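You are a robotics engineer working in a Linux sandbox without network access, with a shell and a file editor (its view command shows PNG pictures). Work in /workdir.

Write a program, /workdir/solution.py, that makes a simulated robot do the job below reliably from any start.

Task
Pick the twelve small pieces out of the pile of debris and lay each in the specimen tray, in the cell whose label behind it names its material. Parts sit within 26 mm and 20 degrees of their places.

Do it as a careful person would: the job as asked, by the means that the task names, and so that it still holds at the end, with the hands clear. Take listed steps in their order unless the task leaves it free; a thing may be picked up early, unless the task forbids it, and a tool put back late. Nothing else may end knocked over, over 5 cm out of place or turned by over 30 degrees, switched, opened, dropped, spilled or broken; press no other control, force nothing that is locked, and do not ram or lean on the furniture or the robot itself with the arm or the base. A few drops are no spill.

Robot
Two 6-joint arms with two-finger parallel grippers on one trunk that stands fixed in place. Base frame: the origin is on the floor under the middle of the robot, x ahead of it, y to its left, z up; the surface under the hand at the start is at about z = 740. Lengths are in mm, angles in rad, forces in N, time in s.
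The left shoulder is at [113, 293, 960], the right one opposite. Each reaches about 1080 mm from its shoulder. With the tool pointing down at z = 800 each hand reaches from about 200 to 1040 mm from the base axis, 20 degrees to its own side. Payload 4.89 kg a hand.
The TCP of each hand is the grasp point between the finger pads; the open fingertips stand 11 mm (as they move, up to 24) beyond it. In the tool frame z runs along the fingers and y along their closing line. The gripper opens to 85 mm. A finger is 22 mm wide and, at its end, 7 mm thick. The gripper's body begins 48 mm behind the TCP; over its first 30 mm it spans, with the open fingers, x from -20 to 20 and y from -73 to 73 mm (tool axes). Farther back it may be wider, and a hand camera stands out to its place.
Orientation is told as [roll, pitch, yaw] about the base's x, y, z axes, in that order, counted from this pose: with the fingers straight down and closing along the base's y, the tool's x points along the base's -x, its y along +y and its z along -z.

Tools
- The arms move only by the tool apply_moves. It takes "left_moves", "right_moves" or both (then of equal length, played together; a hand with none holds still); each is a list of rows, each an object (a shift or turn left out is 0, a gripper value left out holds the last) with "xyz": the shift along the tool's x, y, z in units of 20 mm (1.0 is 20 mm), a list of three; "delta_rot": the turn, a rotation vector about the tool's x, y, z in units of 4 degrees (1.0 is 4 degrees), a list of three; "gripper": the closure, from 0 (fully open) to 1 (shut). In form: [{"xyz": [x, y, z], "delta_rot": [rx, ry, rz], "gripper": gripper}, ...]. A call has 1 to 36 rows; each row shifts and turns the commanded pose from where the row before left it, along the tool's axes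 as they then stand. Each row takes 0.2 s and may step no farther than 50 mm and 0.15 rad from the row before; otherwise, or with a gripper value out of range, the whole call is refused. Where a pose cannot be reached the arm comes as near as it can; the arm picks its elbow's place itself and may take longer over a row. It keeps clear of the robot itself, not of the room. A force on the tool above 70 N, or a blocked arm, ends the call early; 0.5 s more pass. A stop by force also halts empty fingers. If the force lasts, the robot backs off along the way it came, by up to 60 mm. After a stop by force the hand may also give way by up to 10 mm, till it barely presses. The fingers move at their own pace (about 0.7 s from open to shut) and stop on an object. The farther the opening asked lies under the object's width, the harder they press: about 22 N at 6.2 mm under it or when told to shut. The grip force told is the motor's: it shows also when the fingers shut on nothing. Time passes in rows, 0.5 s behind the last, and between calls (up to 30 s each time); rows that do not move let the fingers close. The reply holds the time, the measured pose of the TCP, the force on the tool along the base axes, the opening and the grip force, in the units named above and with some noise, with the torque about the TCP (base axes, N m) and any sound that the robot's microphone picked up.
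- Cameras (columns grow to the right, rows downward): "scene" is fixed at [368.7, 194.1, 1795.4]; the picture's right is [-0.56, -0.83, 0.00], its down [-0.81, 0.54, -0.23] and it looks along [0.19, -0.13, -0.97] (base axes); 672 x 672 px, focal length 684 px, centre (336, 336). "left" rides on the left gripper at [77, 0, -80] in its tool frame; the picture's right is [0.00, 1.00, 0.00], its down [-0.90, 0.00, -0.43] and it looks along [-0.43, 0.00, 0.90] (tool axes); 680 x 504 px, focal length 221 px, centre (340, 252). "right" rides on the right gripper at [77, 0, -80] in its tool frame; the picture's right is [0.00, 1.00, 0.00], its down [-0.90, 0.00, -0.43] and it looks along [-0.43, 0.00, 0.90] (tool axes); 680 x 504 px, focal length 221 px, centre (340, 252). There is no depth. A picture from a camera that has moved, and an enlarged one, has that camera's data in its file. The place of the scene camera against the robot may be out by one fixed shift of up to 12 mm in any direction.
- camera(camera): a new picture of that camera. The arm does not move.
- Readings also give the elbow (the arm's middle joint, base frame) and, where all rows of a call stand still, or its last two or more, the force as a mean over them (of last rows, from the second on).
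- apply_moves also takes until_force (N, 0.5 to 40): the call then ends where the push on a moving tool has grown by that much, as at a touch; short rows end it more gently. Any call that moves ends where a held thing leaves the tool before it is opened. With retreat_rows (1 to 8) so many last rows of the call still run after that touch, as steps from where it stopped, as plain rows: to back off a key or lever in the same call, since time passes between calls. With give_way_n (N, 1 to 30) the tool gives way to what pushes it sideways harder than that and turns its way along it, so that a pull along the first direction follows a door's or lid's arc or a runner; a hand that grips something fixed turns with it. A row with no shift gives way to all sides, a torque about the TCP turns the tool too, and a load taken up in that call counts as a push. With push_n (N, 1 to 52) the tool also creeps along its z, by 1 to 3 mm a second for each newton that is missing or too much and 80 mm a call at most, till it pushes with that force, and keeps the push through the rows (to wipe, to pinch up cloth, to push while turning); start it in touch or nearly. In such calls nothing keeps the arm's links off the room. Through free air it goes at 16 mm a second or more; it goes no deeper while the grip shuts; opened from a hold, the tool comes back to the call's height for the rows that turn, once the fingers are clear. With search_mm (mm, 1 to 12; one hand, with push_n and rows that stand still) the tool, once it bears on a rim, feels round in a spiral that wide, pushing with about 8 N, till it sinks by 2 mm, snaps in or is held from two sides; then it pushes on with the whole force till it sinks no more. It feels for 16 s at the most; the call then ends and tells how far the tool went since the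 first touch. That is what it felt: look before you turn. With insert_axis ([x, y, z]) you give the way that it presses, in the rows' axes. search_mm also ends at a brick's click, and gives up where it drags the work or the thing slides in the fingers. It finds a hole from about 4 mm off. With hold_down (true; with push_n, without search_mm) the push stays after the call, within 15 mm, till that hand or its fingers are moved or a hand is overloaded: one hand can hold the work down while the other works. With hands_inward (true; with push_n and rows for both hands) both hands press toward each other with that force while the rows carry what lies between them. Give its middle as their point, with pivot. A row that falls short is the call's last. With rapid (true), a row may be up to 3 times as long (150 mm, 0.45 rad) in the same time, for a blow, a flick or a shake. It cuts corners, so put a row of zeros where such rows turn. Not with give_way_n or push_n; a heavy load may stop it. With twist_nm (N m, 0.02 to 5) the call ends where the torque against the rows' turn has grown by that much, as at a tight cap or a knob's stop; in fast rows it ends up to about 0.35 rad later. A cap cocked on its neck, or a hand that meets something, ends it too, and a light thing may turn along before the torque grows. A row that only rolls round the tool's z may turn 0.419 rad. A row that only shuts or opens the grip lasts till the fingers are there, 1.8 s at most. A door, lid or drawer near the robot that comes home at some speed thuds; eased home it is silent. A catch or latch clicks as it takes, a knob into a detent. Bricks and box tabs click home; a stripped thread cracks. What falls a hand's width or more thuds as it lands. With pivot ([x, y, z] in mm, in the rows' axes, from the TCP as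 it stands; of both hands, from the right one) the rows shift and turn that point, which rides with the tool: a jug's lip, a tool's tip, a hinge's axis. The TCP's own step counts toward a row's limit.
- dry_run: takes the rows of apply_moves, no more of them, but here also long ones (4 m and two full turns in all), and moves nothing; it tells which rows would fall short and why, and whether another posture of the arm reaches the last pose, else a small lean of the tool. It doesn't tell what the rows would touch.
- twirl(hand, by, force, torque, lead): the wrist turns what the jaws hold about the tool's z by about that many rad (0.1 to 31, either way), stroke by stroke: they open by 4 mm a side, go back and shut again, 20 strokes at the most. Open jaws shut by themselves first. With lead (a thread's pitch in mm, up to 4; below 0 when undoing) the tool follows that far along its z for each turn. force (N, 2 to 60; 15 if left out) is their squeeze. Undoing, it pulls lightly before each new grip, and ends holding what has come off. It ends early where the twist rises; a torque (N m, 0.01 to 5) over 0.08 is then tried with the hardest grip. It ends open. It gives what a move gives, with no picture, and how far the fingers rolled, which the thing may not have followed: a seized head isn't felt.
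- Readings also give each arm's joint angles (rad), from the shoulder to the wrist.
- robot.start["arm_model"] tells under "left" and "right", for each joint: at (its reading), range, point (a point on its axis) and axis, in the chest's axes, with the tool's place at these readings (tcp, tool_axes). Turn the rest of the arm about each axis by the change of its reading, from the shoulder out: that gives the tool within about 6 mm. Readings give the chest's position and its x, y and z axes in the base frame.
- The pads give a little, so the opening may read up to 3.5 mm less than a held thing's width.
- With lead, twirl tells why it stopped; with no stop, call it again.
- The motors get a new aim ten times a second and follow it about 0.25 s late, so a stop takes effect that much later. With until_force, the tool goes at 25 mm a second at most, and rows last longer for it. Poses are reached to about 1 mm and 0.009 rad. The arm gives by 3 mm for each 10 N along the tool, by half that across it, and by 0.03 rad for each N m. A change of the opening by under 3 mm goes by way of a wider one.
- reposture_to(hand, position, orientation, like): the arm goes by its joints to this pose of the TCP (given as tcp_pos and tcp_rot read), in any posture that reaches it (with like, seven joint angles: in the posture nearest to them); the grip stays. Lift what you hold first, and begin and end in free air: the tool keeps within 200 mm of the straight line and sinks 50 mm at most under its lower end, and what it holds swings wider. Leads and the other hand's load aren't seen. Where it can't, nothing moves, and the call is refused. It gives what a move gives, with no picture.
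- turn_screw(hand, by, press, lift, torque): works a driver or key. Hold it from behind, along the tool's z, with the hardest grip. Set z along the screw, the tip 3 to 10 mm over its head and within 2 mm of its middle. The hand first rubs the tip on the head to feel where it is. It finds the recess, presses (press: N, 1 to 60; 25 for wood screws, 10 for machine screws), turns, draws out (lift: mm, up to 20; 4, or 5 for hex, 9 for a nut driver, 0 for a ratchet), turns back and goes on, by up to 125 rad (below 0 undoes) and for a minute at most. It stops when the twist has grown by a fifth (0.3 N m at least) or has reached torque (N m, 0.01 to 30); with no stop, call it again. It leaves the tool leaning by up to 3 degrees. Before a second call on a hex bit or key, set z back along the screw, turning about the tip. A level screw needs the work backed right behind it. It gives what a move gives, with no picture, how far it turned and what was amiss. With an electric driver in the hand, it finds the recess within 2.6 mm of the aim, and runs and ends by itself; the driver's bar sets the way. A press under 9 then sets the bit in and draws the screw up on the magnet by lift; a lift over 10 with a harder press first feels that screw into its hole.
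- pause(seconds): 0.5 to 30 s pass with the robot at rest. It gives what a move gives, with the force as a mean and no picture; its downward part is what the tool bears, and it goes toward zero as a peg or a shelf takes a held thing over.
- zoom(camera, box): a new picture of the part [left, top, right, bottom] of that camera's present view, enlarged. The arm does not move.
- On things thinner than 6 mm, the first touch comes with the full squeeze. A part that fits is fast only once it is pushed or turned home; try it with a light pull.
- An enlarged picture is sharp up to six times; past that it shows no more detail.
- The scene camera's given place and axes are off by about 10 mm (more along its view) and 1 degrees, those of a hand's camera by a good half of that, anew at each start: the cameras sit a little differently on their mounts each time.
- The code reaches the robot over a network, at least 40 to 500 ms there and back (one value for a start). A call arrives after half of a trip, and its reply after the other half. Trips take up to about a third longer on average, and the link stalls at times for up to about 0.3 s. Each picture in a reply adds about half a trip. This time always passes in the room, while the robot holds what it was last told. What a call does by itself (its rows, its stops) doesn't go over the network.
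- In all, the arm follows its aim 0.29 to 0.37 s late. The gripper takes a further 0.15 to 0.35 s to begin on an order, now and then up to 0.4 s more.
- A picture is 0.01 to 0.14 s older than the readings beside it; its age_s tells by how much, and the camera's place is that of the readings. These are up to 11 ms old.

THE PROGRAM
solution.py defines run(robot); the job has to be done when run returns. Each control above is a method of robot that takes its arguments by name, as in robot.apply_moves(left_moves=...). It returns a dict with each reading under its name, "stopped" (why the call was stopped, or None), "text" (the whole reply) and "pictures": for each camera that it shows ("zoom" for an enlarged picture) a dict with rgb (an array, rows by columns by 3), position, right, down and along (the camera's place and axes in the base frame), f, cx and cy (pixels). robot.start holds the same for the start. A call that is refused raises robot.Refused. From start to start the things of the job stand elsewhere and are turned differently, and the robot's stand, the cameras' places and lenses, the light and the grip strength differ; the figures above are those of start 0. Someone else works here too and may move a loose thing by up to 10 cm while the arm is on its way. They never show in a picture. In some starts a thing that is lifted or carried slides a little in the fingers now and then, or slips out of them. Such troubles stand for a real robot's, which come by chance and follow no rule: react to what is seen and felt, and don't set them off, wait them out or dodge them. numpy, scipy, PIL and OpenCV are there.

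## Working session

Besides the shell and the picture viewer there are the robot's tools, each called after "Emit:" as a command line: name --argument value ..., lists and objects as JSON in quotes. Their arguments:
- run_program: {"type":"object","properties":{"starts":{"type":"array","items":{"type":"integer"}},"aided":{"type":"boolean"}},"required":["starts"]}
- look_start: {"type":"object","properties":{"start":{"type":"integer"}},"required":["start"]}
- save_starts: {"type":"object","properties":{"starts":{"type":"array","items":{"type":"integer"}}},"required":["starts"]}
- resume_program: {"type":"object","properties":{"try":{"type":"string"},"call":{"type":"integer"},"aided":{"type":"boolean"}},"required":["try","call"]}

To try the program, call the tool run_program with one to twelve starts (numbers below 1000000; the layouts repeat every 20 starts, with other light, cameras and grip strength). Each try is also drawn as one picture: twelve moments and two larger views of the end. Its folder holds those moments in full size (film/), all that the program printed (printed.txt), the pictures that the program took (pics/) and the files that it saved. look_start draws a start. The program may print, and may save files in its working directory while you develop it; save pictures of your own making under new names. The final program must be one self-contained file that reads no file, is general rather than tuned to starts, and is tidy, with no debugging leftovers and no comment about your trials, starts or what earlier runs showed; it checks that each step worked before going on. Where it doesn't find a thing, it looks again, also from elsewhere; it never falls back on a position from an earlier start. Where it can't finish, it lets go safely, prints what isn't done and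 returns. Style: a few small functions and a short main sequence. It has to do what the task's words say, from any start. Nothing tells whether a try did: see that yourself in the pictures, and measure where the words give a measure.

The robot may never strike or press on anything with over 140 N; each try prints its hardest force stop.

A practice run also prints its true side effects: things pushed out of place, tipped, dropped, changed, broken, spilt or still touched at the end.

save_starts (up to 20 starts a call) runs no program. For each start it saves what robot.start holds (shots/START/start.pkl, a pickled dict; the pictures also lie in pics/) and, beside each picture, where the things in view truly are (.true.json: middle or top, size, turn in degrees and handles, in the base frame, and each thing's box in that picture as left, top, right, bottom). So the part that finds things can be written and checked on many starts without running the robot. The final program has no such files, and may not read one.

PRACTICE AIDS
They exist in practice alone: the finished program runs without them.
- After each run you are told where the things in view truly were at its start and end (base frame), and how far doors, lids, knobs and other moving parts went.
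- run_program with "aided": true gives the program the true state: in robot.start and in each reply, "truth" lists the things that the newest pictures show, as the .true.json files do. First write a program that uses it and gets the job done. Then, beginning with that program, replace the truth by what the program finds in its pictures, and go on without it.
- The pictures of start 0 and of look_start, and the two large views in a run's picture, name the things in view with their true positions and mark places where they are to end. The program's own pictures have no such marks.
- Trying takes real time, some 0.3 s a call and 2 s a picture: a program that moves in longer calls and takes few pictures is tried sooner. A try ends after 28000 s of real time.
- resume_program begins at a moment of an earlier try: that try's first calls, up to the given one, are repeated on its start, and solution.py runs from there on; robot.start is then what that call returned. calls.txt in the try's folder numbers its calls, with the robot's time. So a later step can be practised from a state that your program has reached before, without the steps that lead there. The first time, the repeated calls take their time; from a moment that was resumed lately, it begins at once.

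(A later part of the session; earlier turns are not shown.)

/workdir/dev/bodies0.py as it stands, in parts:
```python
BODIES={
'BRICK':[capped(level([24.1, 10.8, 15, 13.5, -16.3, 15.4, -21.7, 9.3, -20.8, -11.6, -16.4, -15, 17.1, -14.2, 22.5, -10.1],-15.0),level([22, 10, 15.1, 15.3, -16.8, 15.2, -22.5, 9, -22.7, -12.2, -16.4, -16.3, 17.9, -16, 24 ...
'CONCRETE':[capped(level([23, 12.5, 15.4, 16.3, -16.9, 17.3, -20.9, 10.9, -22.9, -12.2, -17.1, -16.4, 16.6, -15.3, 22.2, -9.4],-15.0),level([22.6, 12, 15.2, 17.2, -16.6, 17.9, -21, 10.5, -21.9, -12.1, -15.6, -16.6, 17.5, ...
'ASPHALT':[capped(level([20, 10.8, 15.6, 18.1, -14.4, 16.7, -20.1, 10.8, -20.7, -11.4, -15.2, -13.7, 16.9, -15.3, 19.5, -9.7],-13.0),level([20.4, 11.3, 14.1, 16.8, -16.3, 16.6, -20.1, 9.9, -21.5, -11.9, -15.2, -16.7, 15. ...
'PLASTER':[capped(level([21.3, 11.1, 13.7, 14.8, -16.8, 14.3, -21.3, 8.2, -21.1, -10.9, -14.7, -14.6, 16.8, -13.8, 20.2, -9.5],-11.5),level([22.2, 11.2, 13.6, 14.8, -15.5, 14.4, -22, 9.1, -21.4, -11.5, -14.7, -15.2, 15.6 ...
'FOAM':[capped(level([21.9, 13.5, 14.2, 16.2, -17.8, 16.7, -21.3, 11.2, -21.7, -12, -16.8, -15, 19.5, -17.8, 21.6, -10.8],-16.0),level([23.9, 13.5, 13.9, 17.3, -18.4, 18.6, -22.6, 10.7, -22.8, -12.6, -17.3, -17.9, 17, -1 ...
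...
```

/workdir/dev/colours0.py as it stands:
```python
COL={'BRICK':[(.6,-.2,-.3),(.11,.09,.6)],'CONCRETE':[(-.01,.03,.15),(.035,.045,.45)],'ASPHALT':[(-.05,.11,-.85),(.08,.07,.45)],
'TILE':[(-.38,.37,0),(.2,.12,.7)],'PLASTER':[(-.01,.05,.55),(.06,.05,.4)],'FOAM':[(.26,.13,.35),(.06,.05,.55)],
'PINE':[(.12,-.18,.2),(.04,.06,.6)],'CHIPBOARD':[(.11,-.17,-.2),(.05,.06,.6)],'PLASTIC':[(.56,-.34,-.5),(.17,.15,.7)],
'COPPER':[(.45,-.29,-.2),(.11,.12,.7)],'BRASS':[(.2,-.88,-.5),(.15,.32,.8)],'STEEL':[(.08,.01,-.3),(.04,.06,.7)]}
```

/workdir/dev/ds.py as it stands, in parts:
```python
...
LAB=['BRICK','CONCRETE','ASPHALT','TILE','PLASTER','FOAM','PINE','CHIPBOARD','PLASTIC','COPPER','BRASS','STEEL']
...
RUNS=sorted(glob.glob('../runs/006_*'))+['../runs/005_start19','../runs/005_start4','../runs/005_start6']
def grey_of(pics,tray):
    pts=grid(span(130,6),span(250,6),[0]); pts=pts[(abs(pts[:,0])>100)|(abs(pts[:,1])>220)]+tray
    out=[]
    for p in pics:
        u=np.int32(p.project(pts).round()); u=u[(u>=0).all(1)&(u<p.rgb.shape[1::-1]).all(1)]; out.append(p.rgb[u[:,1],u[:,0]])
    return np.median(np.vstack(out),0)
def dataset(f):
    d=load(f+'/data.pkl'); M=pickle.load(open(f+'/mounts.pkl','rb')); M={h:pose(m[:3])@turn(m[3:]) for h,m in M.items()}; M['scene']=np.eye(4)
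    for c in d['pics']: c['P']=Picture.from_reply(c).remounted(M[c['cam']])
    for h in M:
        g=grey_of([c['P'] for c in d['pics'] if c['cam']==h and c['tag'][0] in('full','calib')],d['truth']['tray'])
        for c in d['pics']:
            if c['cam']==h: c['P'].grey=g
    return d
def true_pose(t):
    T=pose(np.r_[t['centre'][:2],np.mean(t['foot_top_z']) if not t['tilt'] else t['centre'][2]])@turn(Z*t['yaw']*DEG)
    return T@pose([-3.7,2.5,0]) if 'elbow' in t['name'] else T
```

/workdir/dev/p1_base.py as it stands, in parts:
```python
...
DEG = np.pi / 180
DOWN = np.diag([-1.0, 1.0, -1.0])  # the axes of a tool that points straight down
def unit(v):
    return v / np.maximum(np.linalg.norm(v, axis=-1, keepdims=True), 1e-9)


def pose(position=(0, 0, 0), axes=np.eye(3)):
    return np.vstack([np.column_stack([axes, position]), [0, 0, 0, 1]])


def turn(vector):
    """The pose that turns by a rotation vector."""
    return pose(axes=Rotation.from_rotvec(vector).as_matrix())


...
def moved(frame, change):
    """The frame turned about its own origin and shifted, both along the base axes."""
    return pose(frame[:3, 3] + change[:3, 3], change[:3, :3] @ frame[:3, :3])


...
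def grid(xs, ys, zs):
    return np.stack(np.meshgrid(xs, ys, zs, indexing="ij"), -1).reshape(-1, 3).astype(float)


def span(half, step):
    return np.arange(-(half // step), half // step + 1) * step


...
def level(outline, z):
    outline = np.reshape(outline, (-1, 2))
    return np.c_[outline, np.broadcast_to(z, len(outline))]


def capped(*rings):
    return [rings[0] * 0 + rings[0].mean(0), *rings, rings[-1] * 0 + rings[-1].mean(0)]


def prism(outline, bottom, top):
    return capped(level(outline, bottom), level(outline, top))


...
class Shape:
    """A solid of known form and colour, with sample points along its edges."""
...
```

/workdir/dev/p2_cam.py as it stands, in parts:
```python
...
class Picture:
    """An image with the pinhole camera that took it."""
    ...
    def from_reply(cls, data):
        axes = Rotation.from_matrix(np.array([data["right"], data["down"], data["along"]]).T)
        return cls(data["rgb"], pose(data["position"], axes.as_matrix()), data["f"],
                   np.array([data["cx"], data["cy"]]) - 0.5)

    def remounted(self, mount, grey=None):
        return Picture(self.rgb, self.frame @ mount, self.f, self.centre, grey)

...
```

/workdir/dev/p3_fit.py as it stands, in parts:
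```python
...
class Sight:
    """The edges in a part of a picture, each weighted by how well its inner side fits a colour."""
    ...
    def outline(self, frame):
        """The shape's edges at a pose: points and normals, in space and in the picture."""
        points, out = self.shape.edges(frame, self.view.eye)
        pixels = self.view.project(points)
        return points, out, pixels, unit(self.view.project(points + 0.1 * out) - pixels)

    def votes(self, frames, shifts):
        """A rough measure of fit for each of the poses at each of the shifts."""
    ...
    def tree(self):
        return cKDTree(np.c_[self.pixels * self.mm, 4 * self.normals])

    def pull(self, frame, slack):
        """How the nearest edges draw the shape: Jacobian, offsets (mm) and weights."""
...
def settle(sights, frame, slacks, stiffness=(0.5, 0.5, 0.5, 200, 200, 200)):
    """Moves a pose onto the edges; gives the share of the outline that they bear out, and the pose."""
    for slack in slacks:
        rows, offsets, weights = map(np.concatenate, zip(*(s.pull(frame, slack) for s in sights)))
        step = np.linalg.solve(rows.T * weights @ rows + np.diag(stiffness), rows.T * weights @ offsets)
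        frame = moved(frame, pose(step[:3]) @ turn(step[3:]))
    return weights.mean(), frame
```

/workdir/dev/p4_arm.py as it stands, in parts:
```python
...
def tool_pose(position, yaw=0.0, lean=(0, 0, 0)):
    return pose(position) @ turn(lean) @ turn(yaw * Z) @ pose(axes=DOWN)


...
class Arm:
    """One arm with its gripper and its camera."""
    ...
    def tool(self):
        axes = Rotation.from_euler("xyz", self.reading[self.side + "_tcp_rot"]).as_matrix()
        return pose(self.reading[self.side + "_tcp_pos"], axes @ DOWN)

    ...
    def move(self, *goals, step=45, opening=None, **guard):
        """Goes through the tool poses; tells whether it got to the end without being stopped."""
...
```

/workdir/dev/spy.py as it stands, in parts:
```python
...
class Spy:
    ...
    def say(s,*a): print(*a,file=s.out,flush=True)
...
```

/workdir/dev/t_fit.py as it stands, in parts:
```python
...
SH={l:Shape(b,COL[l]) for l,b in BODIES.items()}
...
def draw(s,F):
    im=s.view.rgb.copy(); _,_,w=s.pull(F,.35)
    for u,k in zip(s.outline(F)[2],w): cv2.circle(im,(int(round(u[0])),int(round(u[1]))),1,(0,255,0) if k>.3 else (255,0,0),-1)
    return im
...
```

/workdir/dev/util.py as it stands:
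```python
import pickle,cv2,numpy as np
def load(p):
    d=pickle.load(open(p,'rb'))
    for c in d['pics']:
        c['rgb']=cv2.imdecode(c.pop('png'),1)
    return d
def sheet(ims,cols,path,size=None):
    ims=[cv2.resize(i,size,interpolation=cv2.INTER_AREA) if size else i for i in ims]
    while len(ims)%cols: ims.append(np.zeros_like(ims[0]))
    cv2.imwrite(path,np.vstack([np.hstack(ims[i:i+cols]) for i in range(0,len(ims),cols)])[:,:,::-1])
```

View /workdir/dev/b.png

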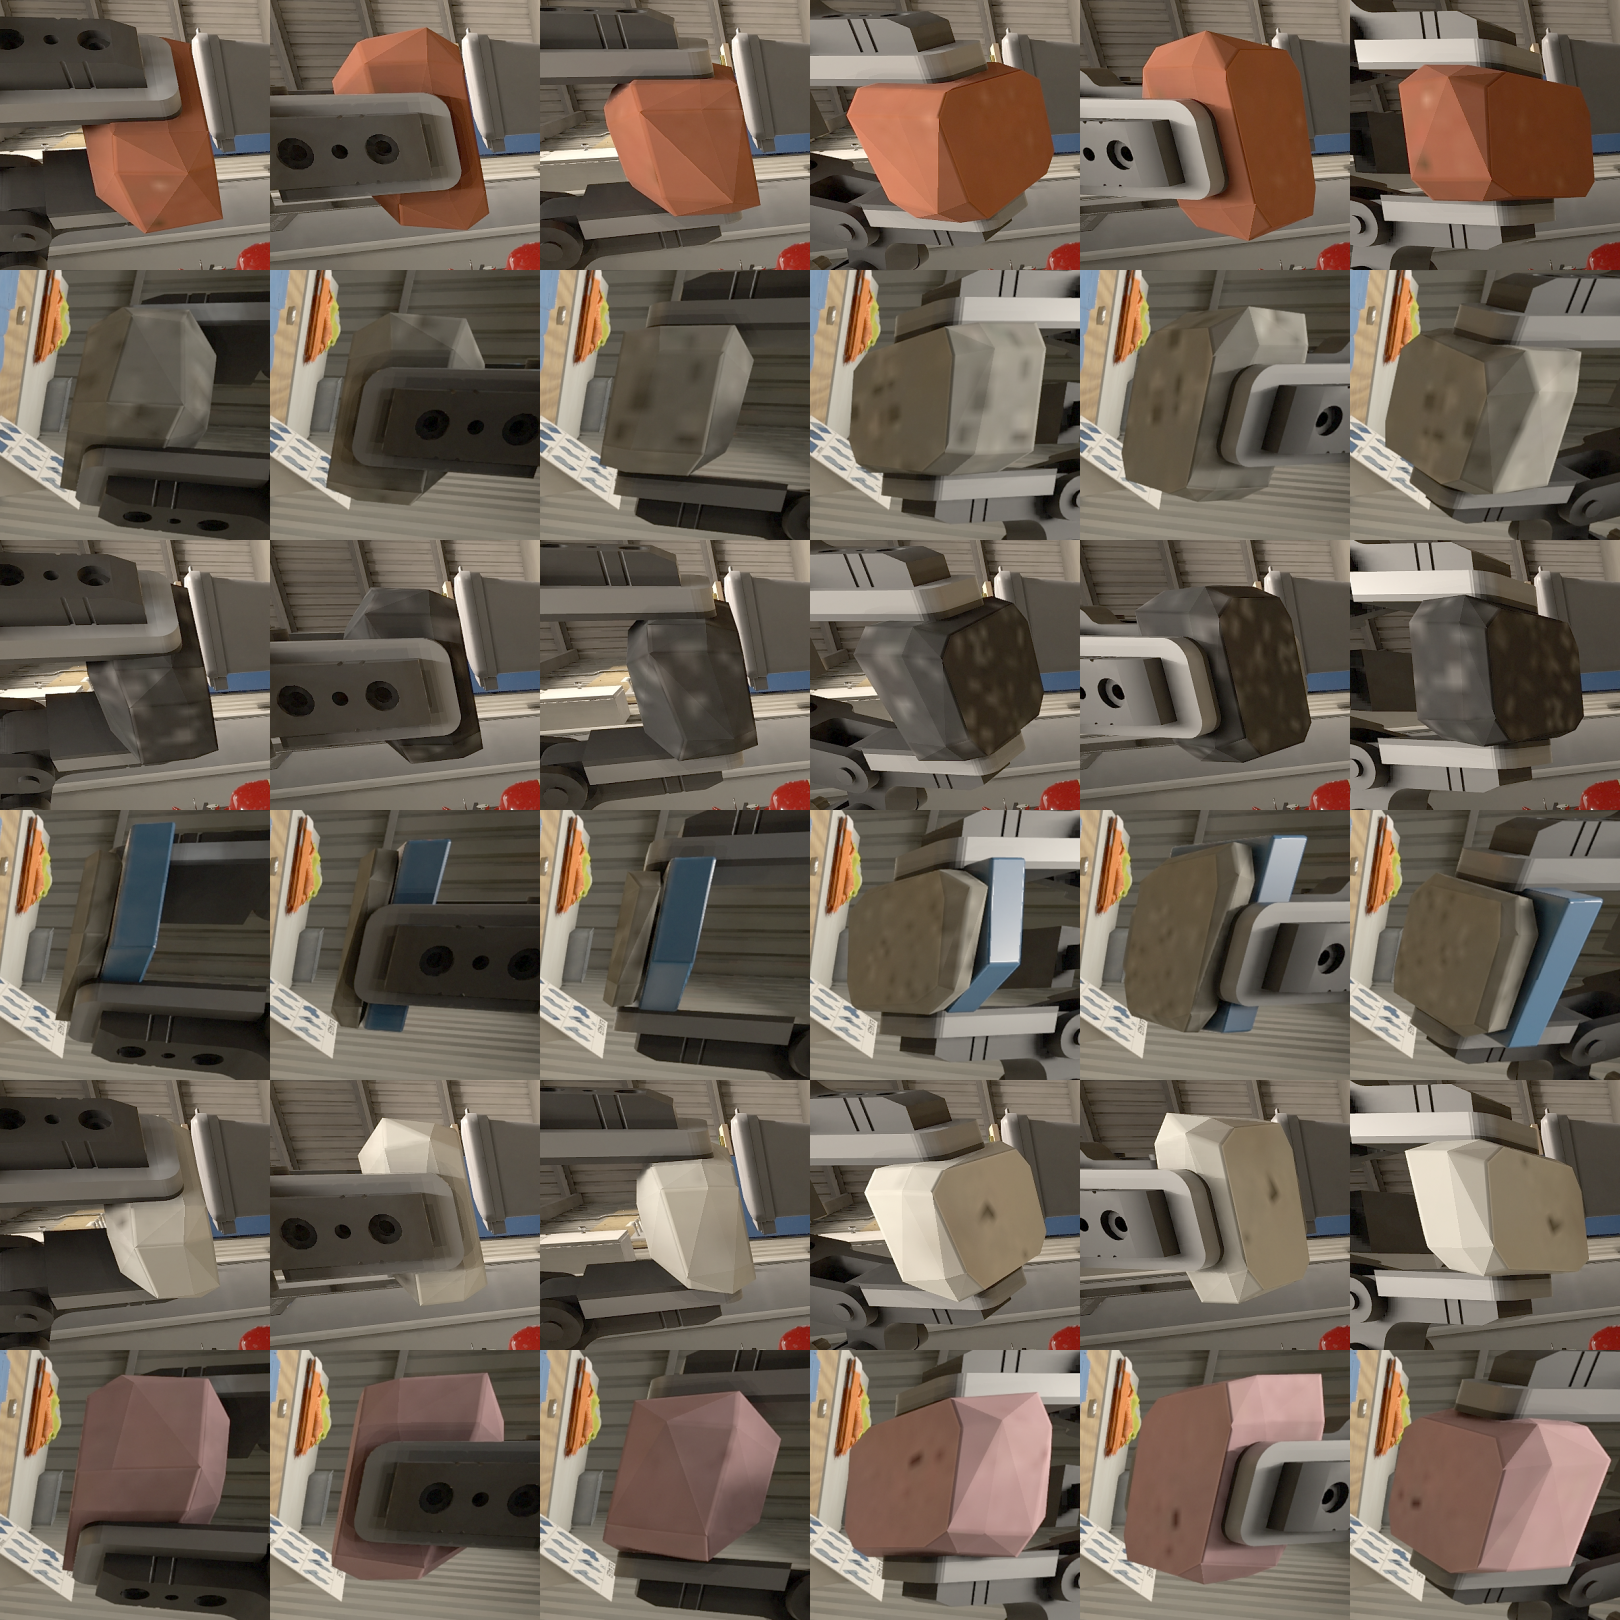

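```bash
cd /workdir/dev; grep -E "=====|until_force': 3|apply_moves (left|right) 1 " ../runs/008_start20/log.txt | cut -c1-125 | head -36 | awk 'NR%4!=2'
cat > refit.py <<'E'
exec(open('t_fit.py').read().split("if __name__")[0])
from shapefit import px
ds={f:dataset(f) for f in RUNS}
keep=pickle.load(open('fits0.pkl','rb'))+pickle.load(open('fits1.pkl','rb'))
U=load('../runs/008_start20/data.pkl')
for c in U['pics']: c['P']=Picture.from_reply(c).remounted(U['mounts'].get(c['cam'],np.eye(4)))
G={h:grey_of([c['P'] for c in U['pics'] if c['cam']==h and c['tag'][0]=='calib'],np.array([450,50,740.])) for h in('left','right')}
for c in U['pics']: c['P'].grey=G.get(c['cam'])
def facing(p,m):
    z=unit(m-p.eye); x=unit(np.cross(p.frame[:3,1],z)); return np.c_[x,np.cross(z,x),z]
class S2(Sight):
    def __init__(s,p,sh,m,flat=False):
        class W:
            def redrawn(_,a,b,c): return p.redrawn(a,b,c,facing(p,m))
        Sight.__init__(s,W(),sh,m,38,.2)
        if flat: s.weights[:]=.8
def params(l):
    b=BODIES[l][0]
    if l in('BRICK','CONCRETE','ASPHALT','PLASTER','FOAM'):
        r=np.array(b[1:4]); r[0,:,:2]=r[1,:,:2]*.94; h=-r[0,0,2]
        return np.r_[r[:,:,:2].ravel(),r[1:,:,2].ravel()],lambda x:[capped(level(x[:16],-h),level(x[16:32],x[48:56]),level(x[32:48],x[56:64]))]
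    if l=='TILE':
        o=np.array([19,9,13,14.5,-14,14.5,-19.5,9,-19.5,-9,-14,-14.5,14,-14.5,19,-9.])
        return np.r_[b[1][:,:2].ravel(),b[1][0,2],b[2][0,2],o],lambda x:[prism(x[:10],x[10],x[11]),prism(x[12:],-9,0)]
    return np.r_[b[1][:,:2].ravel(),b[2][0,2]],lambda x:[prism(x[:-1],b[1][0,2],x[-1])]
out={}
for l in sys.argv[1:]:
    n=L2N[l]; x0,make=params(l); x=x0.copy(); sh=Shape(make(x),COL[l]); groups=[]
    for f,m,F in keep:
        if m!=n: continue
        t=ds[f]['truth'][n]; T=true_pose(t)
        if t['tilt']==0: F=T
        elif F[2,2]<0: continue
        groups.append([[S2(c['P'],sh,F[:3,3]) for c in ds[f]['pics'] if c['tag'][0]==n],F,t['tilt']==0])
    I=[i for i,c in enumerate(U['pics']) if c['tag'][:2] in((n,'U'),(n,'H'),(n,'H2'))]
    h=-sh.corners[:,2].min(); grasp=np.linalg.inv(tool_pose_0:=pose([0,0,28-h],DOWN))
    if l=='FOAM': grasp=grasp@turn(Z*np.pi)
    held=[(S2(U['pics'][i]['P'],sh,(U['tools'][i]@grasp)[:3,3],True),U['tools'][i]) for i in I]
    for slack in [2,2,1.5,1.5,1,1,1,.7,.7,.5]:
        A=np.zeros((6,6)); b=np.zeros(6)
        for s,T in held:
            J,e,w=s.pull(T@grasp,slack); R=T[:3,:3]; J=np.c_[J[:,:3]@R,J[:,3:]@R]; A+=J.T*w@J; b+=J.T*w@e
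        st=np.linalg.solve(A,b); grasp=moved(grasp,pose(st[:3])@turn(st[3:]))
    groups+=[[[s],T@grasp,False] for s,T in held]
    def verts(x): return np.vstack([np.vstack(b) for b in make(x)])
    for it,slack in enumerate([1.2]*5+[.8]*6+[.5]*6+[.35]*6):
        sh=Shape(make(x),COL[l]); V=verts(x); D=np.stack([(verts(x+.01*e)-V)/.01 for e in np.eye(len(x))],2)
        # which edge each sample lies on
        E=[]
        for p,a in zip(sh.points,sh.along):
            t=(V-p)@a; on=np.linalg.norm(V-p-t[:,None]*a,axis=1)<.02
            i=np.flatnonzero(on&(t<0))[t[on&(t<0)].argmax()]; j=np.flatnonzero(on&(t>0))[t[on&(t>0)].argmin()]
            E.append((D[i]*t[j]-D[j]*t[i])/(t[j]-t[i]))
        E=np.array(E); tree=cKDTree(sh.points); A=np.eye(len(x))*3; b=-(x-x0)*.5; sc=[]
        for g in groups:
            for s in g[0]: s.shape=sh
            pulls=[s.pull(g[1],slack) for s in g[0]]; J,e,w=map(np.concatenate,zip(*pulls))
            P=np.vstack([s.outline(g[1])[0] for s in g[0]]); k=tree.query((P-g[1][:3,3])@g[1][:3,:3])[1]
            K=np.einsum('nk,nkp->np',J[:,:3]@g[1][:3,:3],E[k])
            stiff=np.diag([1,1,1e4,1e7,1e7,300] if g[2] else [5,5,5,1500,1500,1500])
            Hi=np.linalg.inv(J.T*w@J+stiff); st=Hi@(J.T*w@e); g[1]=moved(g[1],pose(st[:3])@turn(st[3:]))
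            e=e-J@st; A+=K.T*w@K; b+=K.T*w@e; sc.append(w.mean())
        x=x+np.linalg.solve(A,b)
    print(l,len(groups),np.mean(sc[:len(sc)-len(held)]).round(3),np.mean(sc[-len(held):]).round(3),x.round(1).tolist(),flush=True)
    pickle.dump((x,make(x.round(1)),[draw(g[0][-1],g[1])[40:340,40:340] for g in groups[:2]+groups[-13:-1:3]]),open('re_%s.pkl'%l,'wb'))
E
export OMP_NUM_THREADS=1 OPENBLAS_NUM_THREADS=1; time python refit.py BRICK CONCRETE ASPHALT PLASTER FOAM TILE PINE CHIPBOARD
python - <<'E'
from util import *
sheet(sum([(pickle.load(open('re_%s.pkl'%l,'rb'))[2]*2)[:6] for l in 'BRICK CONCRETE ASPHALT PLASTER FOAM TILE'.split()],[]),6,'a.png',(270,270))
E
```

```text
===== brick lump [615. -99. 768.]
69 apply_moves right 13 {'until_force': 3} t 137.1 [483.5, 217.7, 777.0] [-0.002, 0.004, 0.002] F [-0.1, 0.3, 0.4] w 31.6 43.
70 apply_moves right 1 {} t 139.0 [483.5, 217.6, 777.1] [-0.002, 0.005, 0.002] F [-0.5, -0.7, 0.1] w 40.4 0.0 None []
===== concrete lump [497. 455. 768.]
117 apply_moves left 12 {'until_force': 3} t 230.9 [483.8, 149.7, 776.5] [0.003, 0.002, -0.005] F [-0.3, 0.7, 0.4] w 34.8 44.
118 apply_moves left 1 {} t 233.0 [483.7, 149.7, 776.3] [0.005, 0.002, -0.005] F [-0.7, -0.7, 0.1] w 40.0 0.1 None []
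===== asphalt lump [ 355. -222.  768.]
165 apply_moves right 11 {'until_force': 3} t 323.4 [483.5, 83.8, 775.8] [0.0, -0.002, 0.002] F [0.3, 0.1, -0.1] w 34.2 44.0 
166 apply_moves right 1 {} t 324.6 [483.5, 83.8, 775.7] [0.0, -0.002, 0.002] F [0.6, -0.7, -0.9] w 38.4 0.0 None []
===== tile shard [682. 344. 768.]
213 apply_moves left 11 {'until_force': 3} t 415.5 [483.8, 16.7, 775.9] [-0.002, 0.002, 0.004] F [-0.6, -0.3, -0.1] w 33.8 44
214 apply_moves left 1 {} t 417.6 [483.7, 16.8, 775.8] [-0.002, 0.002, 0.004] F [-0.8, 1.3, 0.6] w 39.0 0.0 None []
===== plaster chunk [624.  15. 768.]
261 apply_moves right 11 {'until_force': 3} t 505.5 [483.9, -50.6, 776.0] [0.002, 0.003, -0.004] F [0.2, 0.2, 2.0] w 31.9 43.
262 apply_moves right 1 {} t 506.9 [483.8, -50.5, 776.1] [0.002, 0.003, -0.004] F [-0.5, 0.6, 0.1] w 35.6 0.0 None []
===== insulation chunk [421. 489. 768.]
309 apply_moves left 12 {'until_force': 3} t 594.9 [483.4, -117.3, 775.8] [0.0, -0.002, 0.004] F [-0.2, -0.8, 0.6] w 36.1 43.
310 apply_moves left 1 {} t 596.3 [483.4, -117.3, 775.7] [-0.002, -0.002, 0.004] F [-0.1, -0.3, -0.8] w 40.9 0.1 None []
===== pine stub [384. 333. 768.]
325 apply_moves left 11 {'until_force': 3} t 623.5 [401.3, 217.3, 775.1] [0.0, -0.003, -0.002] F [-0.6, -0.3, 1.0] w 27.7 43.
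326 apply_moves left 1 {} t 624.9 [401.3, 217.3, 775.1] [-0.002, -0.003, -0.002] F [0.5, -0.6, 0.0] w 33.0 0.1 None []
===== chipboard corner [ 374. -295.  768.]
341 apply_moves right 12 {'until_force': 3} t 652.5 [402.1, 150.5, 778.9] [-0.005, 0.002, -0.002] F [-0.5, -0.7, -1.1] w 36.9
342 apply_moves right 1 {} t 654.1 [402.4, 150.4, 780.4] [-0.002, 0.002, -0.002] F [0.7, -1.1, 2.7] w 41.7 0.1 None []
===== waste pipe ring [595.  86. 768.]
357 apply_moves left 12 {'until_force': 3} t 683.2 [401.5, 83.2, 780.6] [0.0, 0.0, 0.002] F [0.6, -0.7, 1.1] w 40.3 42.4 stop
358 apply_moves left 1 {} t 684.8 [401.6, 83.2, 780.6] [0.0, 0.0, 0.002] F [0.2, 0.5, -0.4] w 45.5 0.1 None []
BRICK 26 0.67 0.583 [21.9, 9.2, 15.4, 14.1, -16.5, 15.1, -21.1, 7.7, -21.2, -11.4, -15.7, -15.6, 17.1, -14.3, 22.7, -10.1, 21.6, 10.0, 15.1, 15.2, -16.9, 15.1, -21.5, 8.4, -23.1, -12.3, -16.4, -16.3, 17.7, -16.0, 24.2, -10.9, 13.6, 5.7, 9.1, 9.6, -9.5, 8.9, -12.8, 4.9, -12.9, -7.4, -10.0, -10.0, 10.8, -10.0, 14.6, -6.3, 6.4, 5.1, 4.9, 5.8, 5.3, 6.6, 5.5, 4.1, 12.6, 11.5, 13.3, 13.8, 14.3, 14.5, 14.4, 13.3]
CONCRETE 27 0.565 0.503 [21.6, 11.9, 14.6, 16.1, -15.8, 17.5, -19.2, 10.4, -21.2, -13.6, -14.7, -14.4, 16.6, -15.6, 20.3, -10.3, 22.8, 12.0, 15.3, 16.9, -16.3, 18.1, -21.0, 10.6, -21.9, -11.9, -15.6, -16.4, 17.2, -16.4, 22.2, -10.2, 15.0, 7.9, 10.2, 11.3, -8.8, 11.0, -13.3, 7.5, -12.9, -9.5, -10.1, -8.7, 12.0, -10.5, 14.2, -6.0, 6.9, 5.2, 5.9, 4.7, 7.5, 6.5, 7.7, 6.2, 13.3, 12.9, 14.5, 13.6, 14.3, 15.3, 13.6, 13.3]
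ASPHALT 27 0.574 0.53 [19.4, 10.8, 13.1, 16.1, -15.3, 15.6, -19.3, 8.8, -18.7, -11.7, -13.0, -14.8, 13.4, -14.9, 19.7, -9.9, 20.0, 11.4, 13.9, 16.8, -16.7, 16.6, -20.2, 9.3, -21.4, -12.0, -14.8, -16.5, 15.2, -14.8, 21.3, -10.1, 14.7, 5.5, 9.4, 9.4, -10.6, 10.3, -12.9, 6.0, -13.7, -7.3, -10.6, -9.3, 10.8, -9.6, 14.6, -9.0, 5.3, 6.2, 6.3, 4.1, 6.3, 5.5, 5.8, 5.9, 10.8, 12.7, 12.7, 12.4, 12.2, 11.7, 11.9, 11.8]
PLASTER 27 0.572 0.528 [20.1, 11.1, 12.8, 13.7, -12.9, 13.3, -19.3, 8.5, -20.9, -11.4, -13.2, -14.4, 13.0, -13.8, 19.1, -9.3, 22.4, 10.9, 13.1, 14.8, -15.4, 14.4, -22.2, 9.4, -21.7, -11.6, -14.8, -15.1, 15.4, -14.6, 21.0, -9.8, 19.0, 10.3, 9.2, 9.9, -10.2, 9.1, -14.0, 5.8, -12.4, -6.6, -9.6, -9.8, 9.7, -8.9, 13.8, -6.7, 5.2, 5.0, 4.9, 3.7, 4.3, 5.8, 3.8, 3.8, 11.0, 10.8, 10.6, 11.4, 11.4, 10.7, 11.8, 11.2]
FOAM 27 0.697 0.574 [22.7, 12.8, 13.0, 16.6, -16.7, 16.6, -21.3, 11.6, -21.5, -12.0, -15.8, -15.8, 17.4, -16.0, 20.5, -10.0, 23.9, 13.3, 14.0, 17.2, -18.3, 18.6, -22.9, 10.6, -23.0, -12.7, -17.2, -17.9, 16.7, -17.0, 22.6, -11.1, 11.9, 11.9, 9.4, 12.0, -10.5, 10.9, -14.0, 7.2, -15.0, -7.8, -11.7, -8.2, 9.7, -9.7, 13.4, -7.1, 7.9, 8.1, 4.7, 5.6, 5.8, 8.3, 4.4, 8.2, 14.6, 15.1, 16.3, 15.6, 16.6, 16.0, 14.3, 15.2]
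TILE 27 0.632 0.563 [22.9, 5.6, 12.0, 16.5, -22.7, 16.6, -22.7, -17.0, 20.0, -17.1, -0.1, 8.4, 19.2, 9.2, 12.7, 14.3, -14.7, 14.8, -18.0, 8.6, -19.7, -11.2, -14.3, -14.9, 14.8, -15.4, 19.0, -9.0]
PINE 12 0.606 0.516 [25.7, 3.5, 21.5, 8.4, 23.1, 14.0, 0.6, 13.0, -22.3, 14.0, -23.0, 8.8, -25.7, 4.4, -19.7, 0.5, -17.0, -3.3, -19.3, -13.7, -1.6, -13.0, 16.0, -13.4, 14.3, -8.3, 20.9, 0.3, 12.1]
CHIPBOARD 13 0.601 0.632 [22.6, -3.4, 16.9, 6.8, 12.4, 17.6, 0.3, 17.3, -11.1, 18.0, -12.1, 14.0, -16.6, 8.2, -19.6, 1.8, -22.8, -1.8, -19.5, -10.1, -18.2, -18.0, 0.2, -18.1, 9.4, -18.4, 15.3, -10.3, 8.4]
real	0m54.431s
user	0m40.138s
sys	0m15.141s
```

```bash
cd /workdir/dev; cat > t_hand.py <<'E'
exec(open('t_fit.py').read().split("if __name__")[0])
for l in 'BRICK CONCRETE ASPHALT PLASTER FOAM TILE PINE CHIPBOARD'.split(): SH[l]=Shape(pickle.load(open('re_%s.pkl'%l,'rb'))[1],COL[l])
ims=[]
for f in ('007_start0','008_start20'):
    U=load('../runs/%s/data.pkl'%f)
    for c in U['pics']: c['P']=Picture.from_reply(c).remounted(U['mounts'].get(c['cam'],np.eye(4)))
    G={h:grey_of([c['P'] for c in U['pics'] if c['cam']==h and c['tag'][0]=='calib'],np.array([450,50,740.])) for h in('left','right')}
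    for c in U['pics']: c['P'].grey=G.get(c['cam'])
    for l in LAB:
        n=L2N[l]; sh=SH[l]; h={'TILE':9}.get(l,-sh.corners[:,2].min()); grasp=pose([0,0,28-h],DOWN)
        if l in('FOAM','COPPER'): grasp=grasp@turn(Z*np.pi)
        if l=='COPPER': grasp=grasp@pose([16,9,0])
        if l=='STEEL' or (l=='BRASS' and '007' in f): grasp=grasp@turn(Z*np.pi/2)
        for t in('H','H2'):
            i=[i for i,c in enumerate(U['pics']) if c['tag']==(n,t)][0]; T=U['tools'][i]; P=U['pics'][i]['P']; F0=T@grasp
            rough=Sight(P,sh,F0[:3,3],45,.5); fine=Sight(P,sh,F0[:3,3],45,.2)
            frames=[moved(F0,turn(a*DEG*T[:3,1])) for a in(0,-10,10,-20,20)]; shifts=grid(span(10,1),[0],np.arange(-4,14))@T[:3,:3].T
            v=rough.votes(frames,shifts)
            fits=[settle([fine],pose(shifts[k.argmax()])@F,[1.5,1,1,.7,.7,.5,.5,.35,.35,.35]) for k,F in zip(v,frames)]
            sc,F=max(fits,key=lambda x:x[0]); E=np.linalg.inv(T)@F
            print(f[:3],l,t,'%.2f'%sc,(E-grasp)[:3,3].round(1),(Rotation.from_matrix(E[:3,:3]@grasp[:3,:3].T).as_rotvec()/DEG).round(0),end='  |  ' if t=='H' else '\n')
            if t=='H2': ims.append(draw(fine,F))
sheet(ims,6,'a.png',(300,300))
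E
python t_hand.py
```

```text
007 BRICK H 0.49 [-0.1  0.2  2.1] [-1.  1. -0.]  |  007 BRICK H2 0.43 [2.7 0.2 0.4] [ 1.  3. -0.]
007 CONCRETE H 0.44 [-4.  -0.2  3. ] [-1. -1. -2.]  |  007 CONCRETE H2 0.35 [-4.7 -0.5  2.6] [ 0. -1. -2.]
007 ASPHALT H 0.33 [-9.8  1.3  8.5] [-1.  8. -2.]  |  007 ASPHALT H2 0.34 [-7.8 -0.6  2.1] [  3. -19.  -1.]
007 TILE H 0.66 [0.6 0.  0.6] [ 0.  1. -0.]  |  007 TILE H2 0.48 [-0.6  0.6  8.6] [-2. -4. -1.]
007 PLASTER H 0.46 [1.9 0.1 0.4] [ 3.  0. -0.]  |  007 PLASTER H2 0.40 [0.9 0.5 0.9] [-1.  2. -1.]
007 FOAM H 0.41 [-5.9 -1.4  9.7] [ 4. -5. -1.]  |  007 FOAM H2 0.31 [-3.9 -0.3 -2.3] [ 3. -4. -3.]
007 PINE H 0.50 [-0.6  0.   0.4] [-1.  1.  1.]  |  007 PINE H2 0.42 [-2.1  0.   1. ] [-0.  0.  1.]
007 CHIPBOARD H 0.42 [-3.7 -0.1  4. ] [-1. -5. -0.]  |  007 CHIPBOARD H2 0.41 [-1.9  0.3  3.8] [ -0. -22.  -1.]
007 PLASTIC H 0.45 [-2.4 -0.1  5.3] [1. 1. 2.]  |  007 PLASTIC H2 0.62 [ 0.3  0.  -0.7] [ 0. -1. -3.]
007 COPPER H 0.48 [-0.5  1.1  7.6] [ 0. 22.  3.]  |  007 COPPER H2 0.38 [-2.5  0.2 10.1] [ 2. 21.  0.]
007 BRASS H 0.73 [-0.7 -0.1  1.4] [0. 0. 0.]  |  007 BRASS H2 0.68 [-0.6 -0.2  1.5] [-0.  0. -0.]
007 STEEL H 0.53 [-0.8  0.3  1.1] [-0.  2. -1.]  |  007 STEEL H2 0.54 [-1.1 -0.1  0.8] [ 0.  0. -1.]
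008 BRICK H 0.33 [4.3 0.7 7.9] [-2. 21. -1.]  |  008 BRICK H2 0.29 [-5.5  0.6  8.3] [-2. -2. -3.]
008 CONCRETE H 0.44 [-2.9 -0.4  3.5] [-1. -1. -2.]  |  008 CONCRETE H2 0.29 [-4.  -0.6  1.6] [ 1. -8. -2.]
008 ASPHALT H 0.32 [-4.9 -0.4  5.7] [ 4. -5.  2.]  |  008 ASPHALT H2 0.28 [-6.1 -0.3  1.9] [  1. -21.  -1.]
008 TILE H 0.44 [-1.  -0.   2.7] [-1. -0. -1.]  |  008 TILE H2 0.42 [-8.3 -0.4  3.6] [ -1. -22.  -0.]
008 PLASTER H 0.32 [-1.6 -0.2  3.9] [ 4. -0.  1.]  |  008 PLASTER H2 0.32 [-3.2 -0.1  4.8] [ 1. -1. -2.]
008 FOAM H 0.43 [-6.1 -0.7  9. ] [ 2. -5. -1.]  |  008 FOAM H2 0.34 [-9.3 -0.4  2.7] [  3. -27.  -3.]
008 PINE H 0.51 [-0.3 -0.3  0.4] [ 0. -1.  1.]  |  008 PINE H2 0.32 [-4.4 -0.5  5. ] [-4.  0.  2.]
008 CHIPBOARD H 0.28 [-8.6 -1.9 10.4] [ 8. -4.  4.]  |  008 CHIPBOARD H2 0.28 [-6.9 -0.1  7.9] [ 2. -9.  1.]
008 PLASTIC H 0.38 [-2.7 -0.2  7. ] [ 0. -6.  1.]  |  008 PLASTIC H2 0.25 [-5.7  0.   8.1] [-1. 12. -1.]
008 COPPER H 0.39 [-2.8  0.3  8.1] [ 0. 10.  2.]  |  008 COPPER H2 0.38 [-6.1 -0.7 11.3] [ 1. -9. -0.]
008 BRASS H 0.30 [-9.8  0.1 12.8] [ 1. -1. -6.]  |  008 BRASS H2 0.38 [-8.1 -0.2 10.9] [ 0. -3. -5.]
008 STEEL H 0.35 [-2.8  0.8  6.1] [-2.  4. -1.]  |  008 STEEL H2 0.48 [-0.5 -0.2  1.7] [-1. -0.  0.]
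```

View /workdir/dev/a.png

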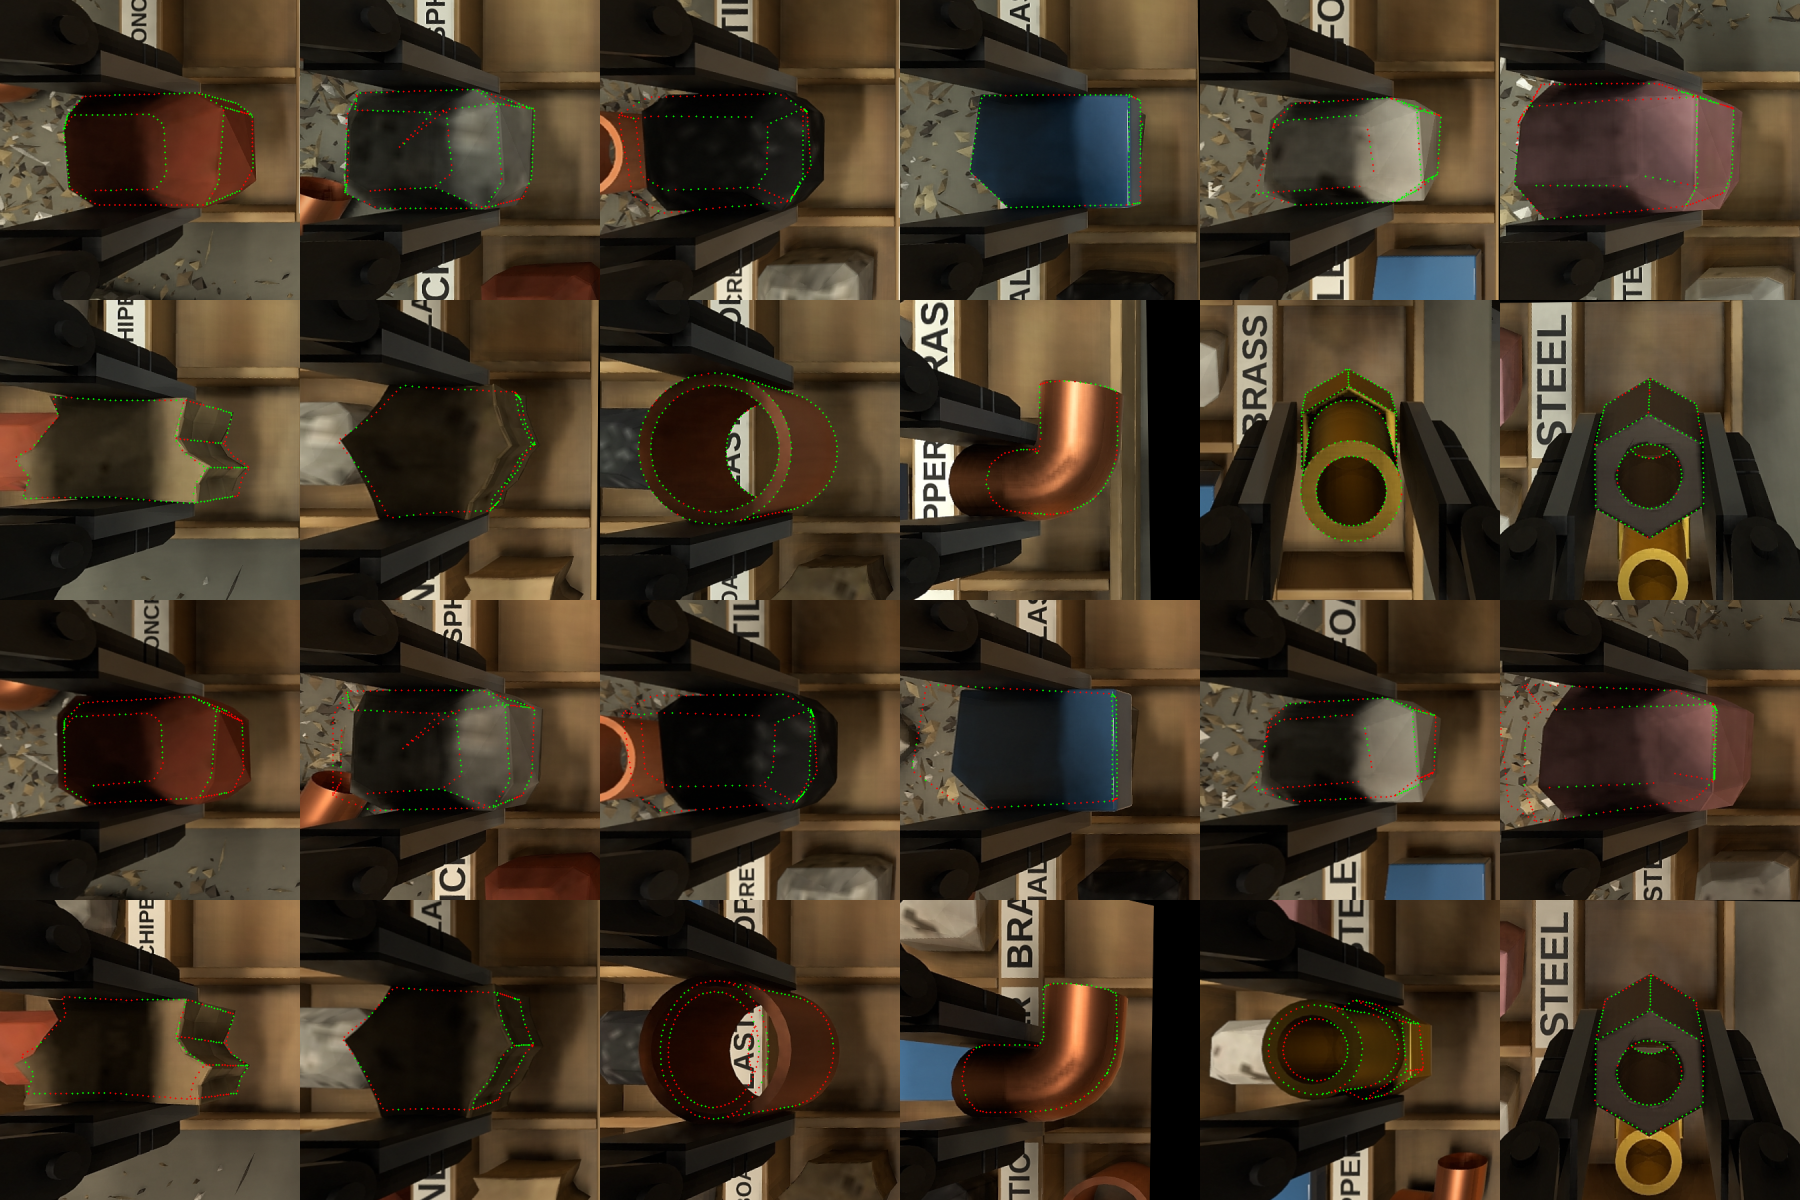

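```bash
cd /workdir/dev; cat > exp2.py <<'E'
def run(robot):
    robot=Spy(robot); a=Arm(robot,'left'); Arm(robot,'right').move(tool_pose([380,-560,1130]))
    for name,c,yaw in (('back',[483.5,83.5],0),('front',[401.5,83.5],0),('frontx',[401.5,83.5],np.pi/2),('diag',[401.5,83.5],np.pi/4),('table',[330,150],0)):
        out=[]
        for w in ((0,30,36,39,42,45,48,51,54) if name!='table' else (0,20,40,50,60,70,85)):
            T=lambda z:tool_pose([*c,z],yaw)
            a.move(T(800),opening=w); a.move(T(795)); a.move(T(745),step=1.5,until_force=3)
            out.append((round(a.opening,1),a.tool[2,3].round(1).item(),(a.tool[:2,3]-c).round(1).tolist()))
            a.move(T(800))
        robot.say('RES',name,out)
    print(a.reading['stopped'],robot.r.apply_moves(left_moves=[{'xyz':[0,0,0.3]}]*12,until_force=3)['text'])
E
cat p1_base.py p2_cam.py p4_arm.py p5_cal.py spy.py exp2.py > ../solution.py
```

```text
(no output)
```

Emit:
run_program --starts '[20]' --aided true

```text
start 20: the program ran to its end; ended at 359 s after 174 calls; force stops 0; side effects: none; picture: runs/009_start20/film.png
truly, at the start (base frame, mm): brick lump middle [615.0, -99.0, 755.0], turned -135.0 degrees; concrete lump middle [497.0, 455.0, 755.0], turned -127.0 degrees; asphalt lump middle [355.0, -222.0, 753.0], turned -127.0 degrees; tile shard middle [682.0, 344.0, 749.0], turned 90.0 degrees; plaster chunk middle [624.0, 15.0, 752.0], turned 44.0 degrees; insulation chunk middle [421.0, 489.0, 756.0], turned 147.0 degrees; pine stub middle [384.0, 333.0, 752.0], turned -42.0 degrees; chipboard corner middle [374.0, -295.0, 749.0], turned 94.0 degrees; waste pipe ring middle [595.0, 86.0, 752.0], turned -67.0 degrees; copper elbow middle [605.0, 183.0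, 751.0], turned 148.0 degrees; brass fitting middle [587.0, -230.0, 763.0], turned 118.0 degrees; rusty nut middle [392.0, 420.0, 749.0], turned -92.0 degrees; plastic moulding middle [589.0, 577.0, 779.0], turned -115.0 degrees; old slat middle [596.0, 579.0, 770.0], turned -109.0 degrees; plasterboard slab middle [542.0, 358.0, 746.0], turned -10.0 degrees; plywood slab middle [559.0, 581.0, 758.0], turned -1.0 degrees
truly, at the end (base frame, mm): brick lump middle [615.0, -99.0, 755.0], turned -135.0 degrees; concrete lump middle [497.0, 455.0, 755.0], turned -127.0 degrees; asphalt lump middle [355.0, -222.0, 753.0], turned -127.0 degrees; tile shard middle [682.0, 344.0, 749.0], turned 90.0 degrees; plaster chunk middle [624.0, 15.0, 752.0], turned 44.0 degrees; insulation chunk middle [421.0, 489.0, 756.0], turned 147.0 degrees; pine stub middle [384.0, 333.0, 752.0], turned -42.0 degrees; chipboard corner middle [374.0, -295.0, 749.0], turned 94.0 degrees; waste pipe ring middle [595.0, 86.0, 752.0], turned -67.0 degrees; copper elbow middle [605.0, 183.0, 751.0], turned 148.0 degrees; brass fitting middle [587.0, -230.0, 763.0], turned 118.0 degrees; rusty nut middle [392.0, 420.0, 749.0], turned -92.0 degrees; specimen tray middle [450.0, 50.0, 752.0], turned -90.0 degrees; plasterboard slab middle [542.0, 358.0, 746.0], turned -10.0 degrees; long pine slat middle [716.0, 170.0, 749.0], turned -87.0 degrees; hardboard slab middle [741.0, 210.0, 761.0], turned -119.0 degrees
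None t: 358.6
left_tcp_pos: [329.3, 150.3, 750.8]
left_tcp_rot: [0.0, -0.003, 0.0]
left_ft_force: [-0.8, 0.0, 2.1]
left_wrist_torque: [0.02, 0.03, 0.02]
left_grip_width: 85.2
left_grasp_force: 0.5
left_joint angles: [0.428, 0.314, 0.0, 2.505, 2.822, 1.573, 0.428]
left_elbow: [178.5, 358.6, 1363.1]
right_tcp_pos: [380.0, -559.9, 1130.8]
right_tcp_rot: [0.0, 0.0, 0.0]
right_ft_force: [0.8, 0.0, 0.1]
right_wrist_torque: [0.0, 0.03, 0.02]
right_grip_width: 85.1
right_grasp_force: 0.1
right_joint angles: [-0.806, -0.41, 0.0, 1.922, 1.513, 1.571, -0.806]
right_elbow: [-51.0, -295.2, 1349.5]
left joints allow a turn about the tool's z of: [3.491, -2.618]
chest position: [0.1, -0.0, 960.0]
chest axes: [[1.0, -0.0001, 0.0], [0.0001, 1.0, 0.0001], [0.0, -0.0001, 1.0]]
stopped in row 10 (left hand): the force on the tool changed by as much as was asked; the commanded pose now lies on the row's line, as far along as the tool got
```

```bash
cd /workdir; grep RES runs/009*/log.txt; grep -E "=====|until_force': 3|apply_moves (left|right) 1 " runs/007_start0/log.txt | cut -c1-125 | sed -n 25,32p
```

```text
RES back [(0.0, 771.9, [1.2, 1.1]), (30.0, 771.5, [0.3, -0.8]), (35.8, 777.1, [-0.5, -0.1]), (38.8, 780.3, [0.2, 0.3]), (42.0, 780.4, [0.0, -0.2]), (44.8, 780.1, [-0.6, 0.0]), (48.0, 782.9, [0.5, 0.0]), (50.8, 784.7, [-0.1, -0.9]), (53.9, 784.0, [-0.2, 0.1])]
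RES front [(0.0, 771.7, [0.1, 0.1]), (29.9, 771.4, [0.2, -0.4]), (35.9, 777.9, [0.3, -0.2]), (38.5, 780.5, [-0.4, 0.4]), (42.1, 780.3, [0.1, 0.4]), (45.0, 779.9, [0.3, -0.1]), (47.9, 783.3, [0.2, 0.2]), (51.3, 784.5, [0.0, 0.2]), (53.9, 784.1, [-1.0, -0.2])]
RES frontx [(0.0, 771.8, [-0.1, 0.5]), (29.7, 771.5, [0.2, 0.3]), (35.6, 777.2, [-0.4, -0.1]), (38.8, 780.5, [0.8, -0.9]), (42.1, 780.4, [-0.7, -0.1]), (45.3, 780.1, [-0.4, -0.1]), (48.0, 784.9, [0.6, -0.1]), (51.6, 784.7, [0.2, 0.2]), (53.8, 784.3, [-0.2, 0.1])]
RES diag [(0.0, 771.8, [0.0, -0.3]), (30.0, 771.4, [0.3, 0.6]), (36.0, 771.0, [0.4, 0.5]), (38.6, 770.3, [0.0, 0.1]), (42.1, 770.0, [0.3, 0.7]), (44.7, 769.9, [0.2, -0.4]), (48.0, 778.8, [0.8, -0.5]), (51.1, 783.5, [-0.3, 0.5]), (54.1, 783.9, [-0.2, -0.2])]
RES table [(0.0, 763.8, [-0.8, 0.2]), (20.1, 764.4, [-0.4, -0.1]), (40.0, 762.4, [-0.7, -0.1]), (50.0, 761.1, [-0.3, -0.9]), (59.9, 758.8, [-0.7, 0.1]), (69.9, 756.2, [-0.7, -0.1]), (85.2, 750.8, [0.4, -1.0])]
===== pine stub [384. 333. 768.]
318 apply_moves left 1 {} t 698.3 [383.7, 333.7, 767.9] [-0.004, -0.003, -0.731] F [-0.1, -0.1, 0.0] w 28.0 22.1 None []
325 apply_moves left 11 {'until_force': 3} t 710.4 [401.1, 216.4, 775.6] [0.006, -0.002, 0.005] F [0.2, 0.2, 0.9] w 28.0 21.9
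326 apply_moves left 1 {} t 712.5 [401.1, 216.4, 775.6] [0.006, -0.002, 0.005] F [-0.1, 1.0, -0.2] w 33.0 0.0 None []
===== chipboard corner [ 374. -295.  768.]
334 apply_moves right 1 {} t 731.0 [373.1, -294.8, 767.9] [0.0, 0.0, 1.641] F [-0.4, 0.5, 0.5] w 36.9 22.1 None []
341 apply_moves right 14 {'until_force': 3} t 744.4 [402.5, 149.3, 777.7] [0.0, -0.003, -0.001] F [0.7, -0.6, 0.4] w 36.9 21.
342 apply_moves right 1 {} t 746.1 [402.6, 149.5, 777.6] [-0.002, -0.002, -0.001] F [-1.4, -2.3, -0.5] w 39.7 0.1 None []
```

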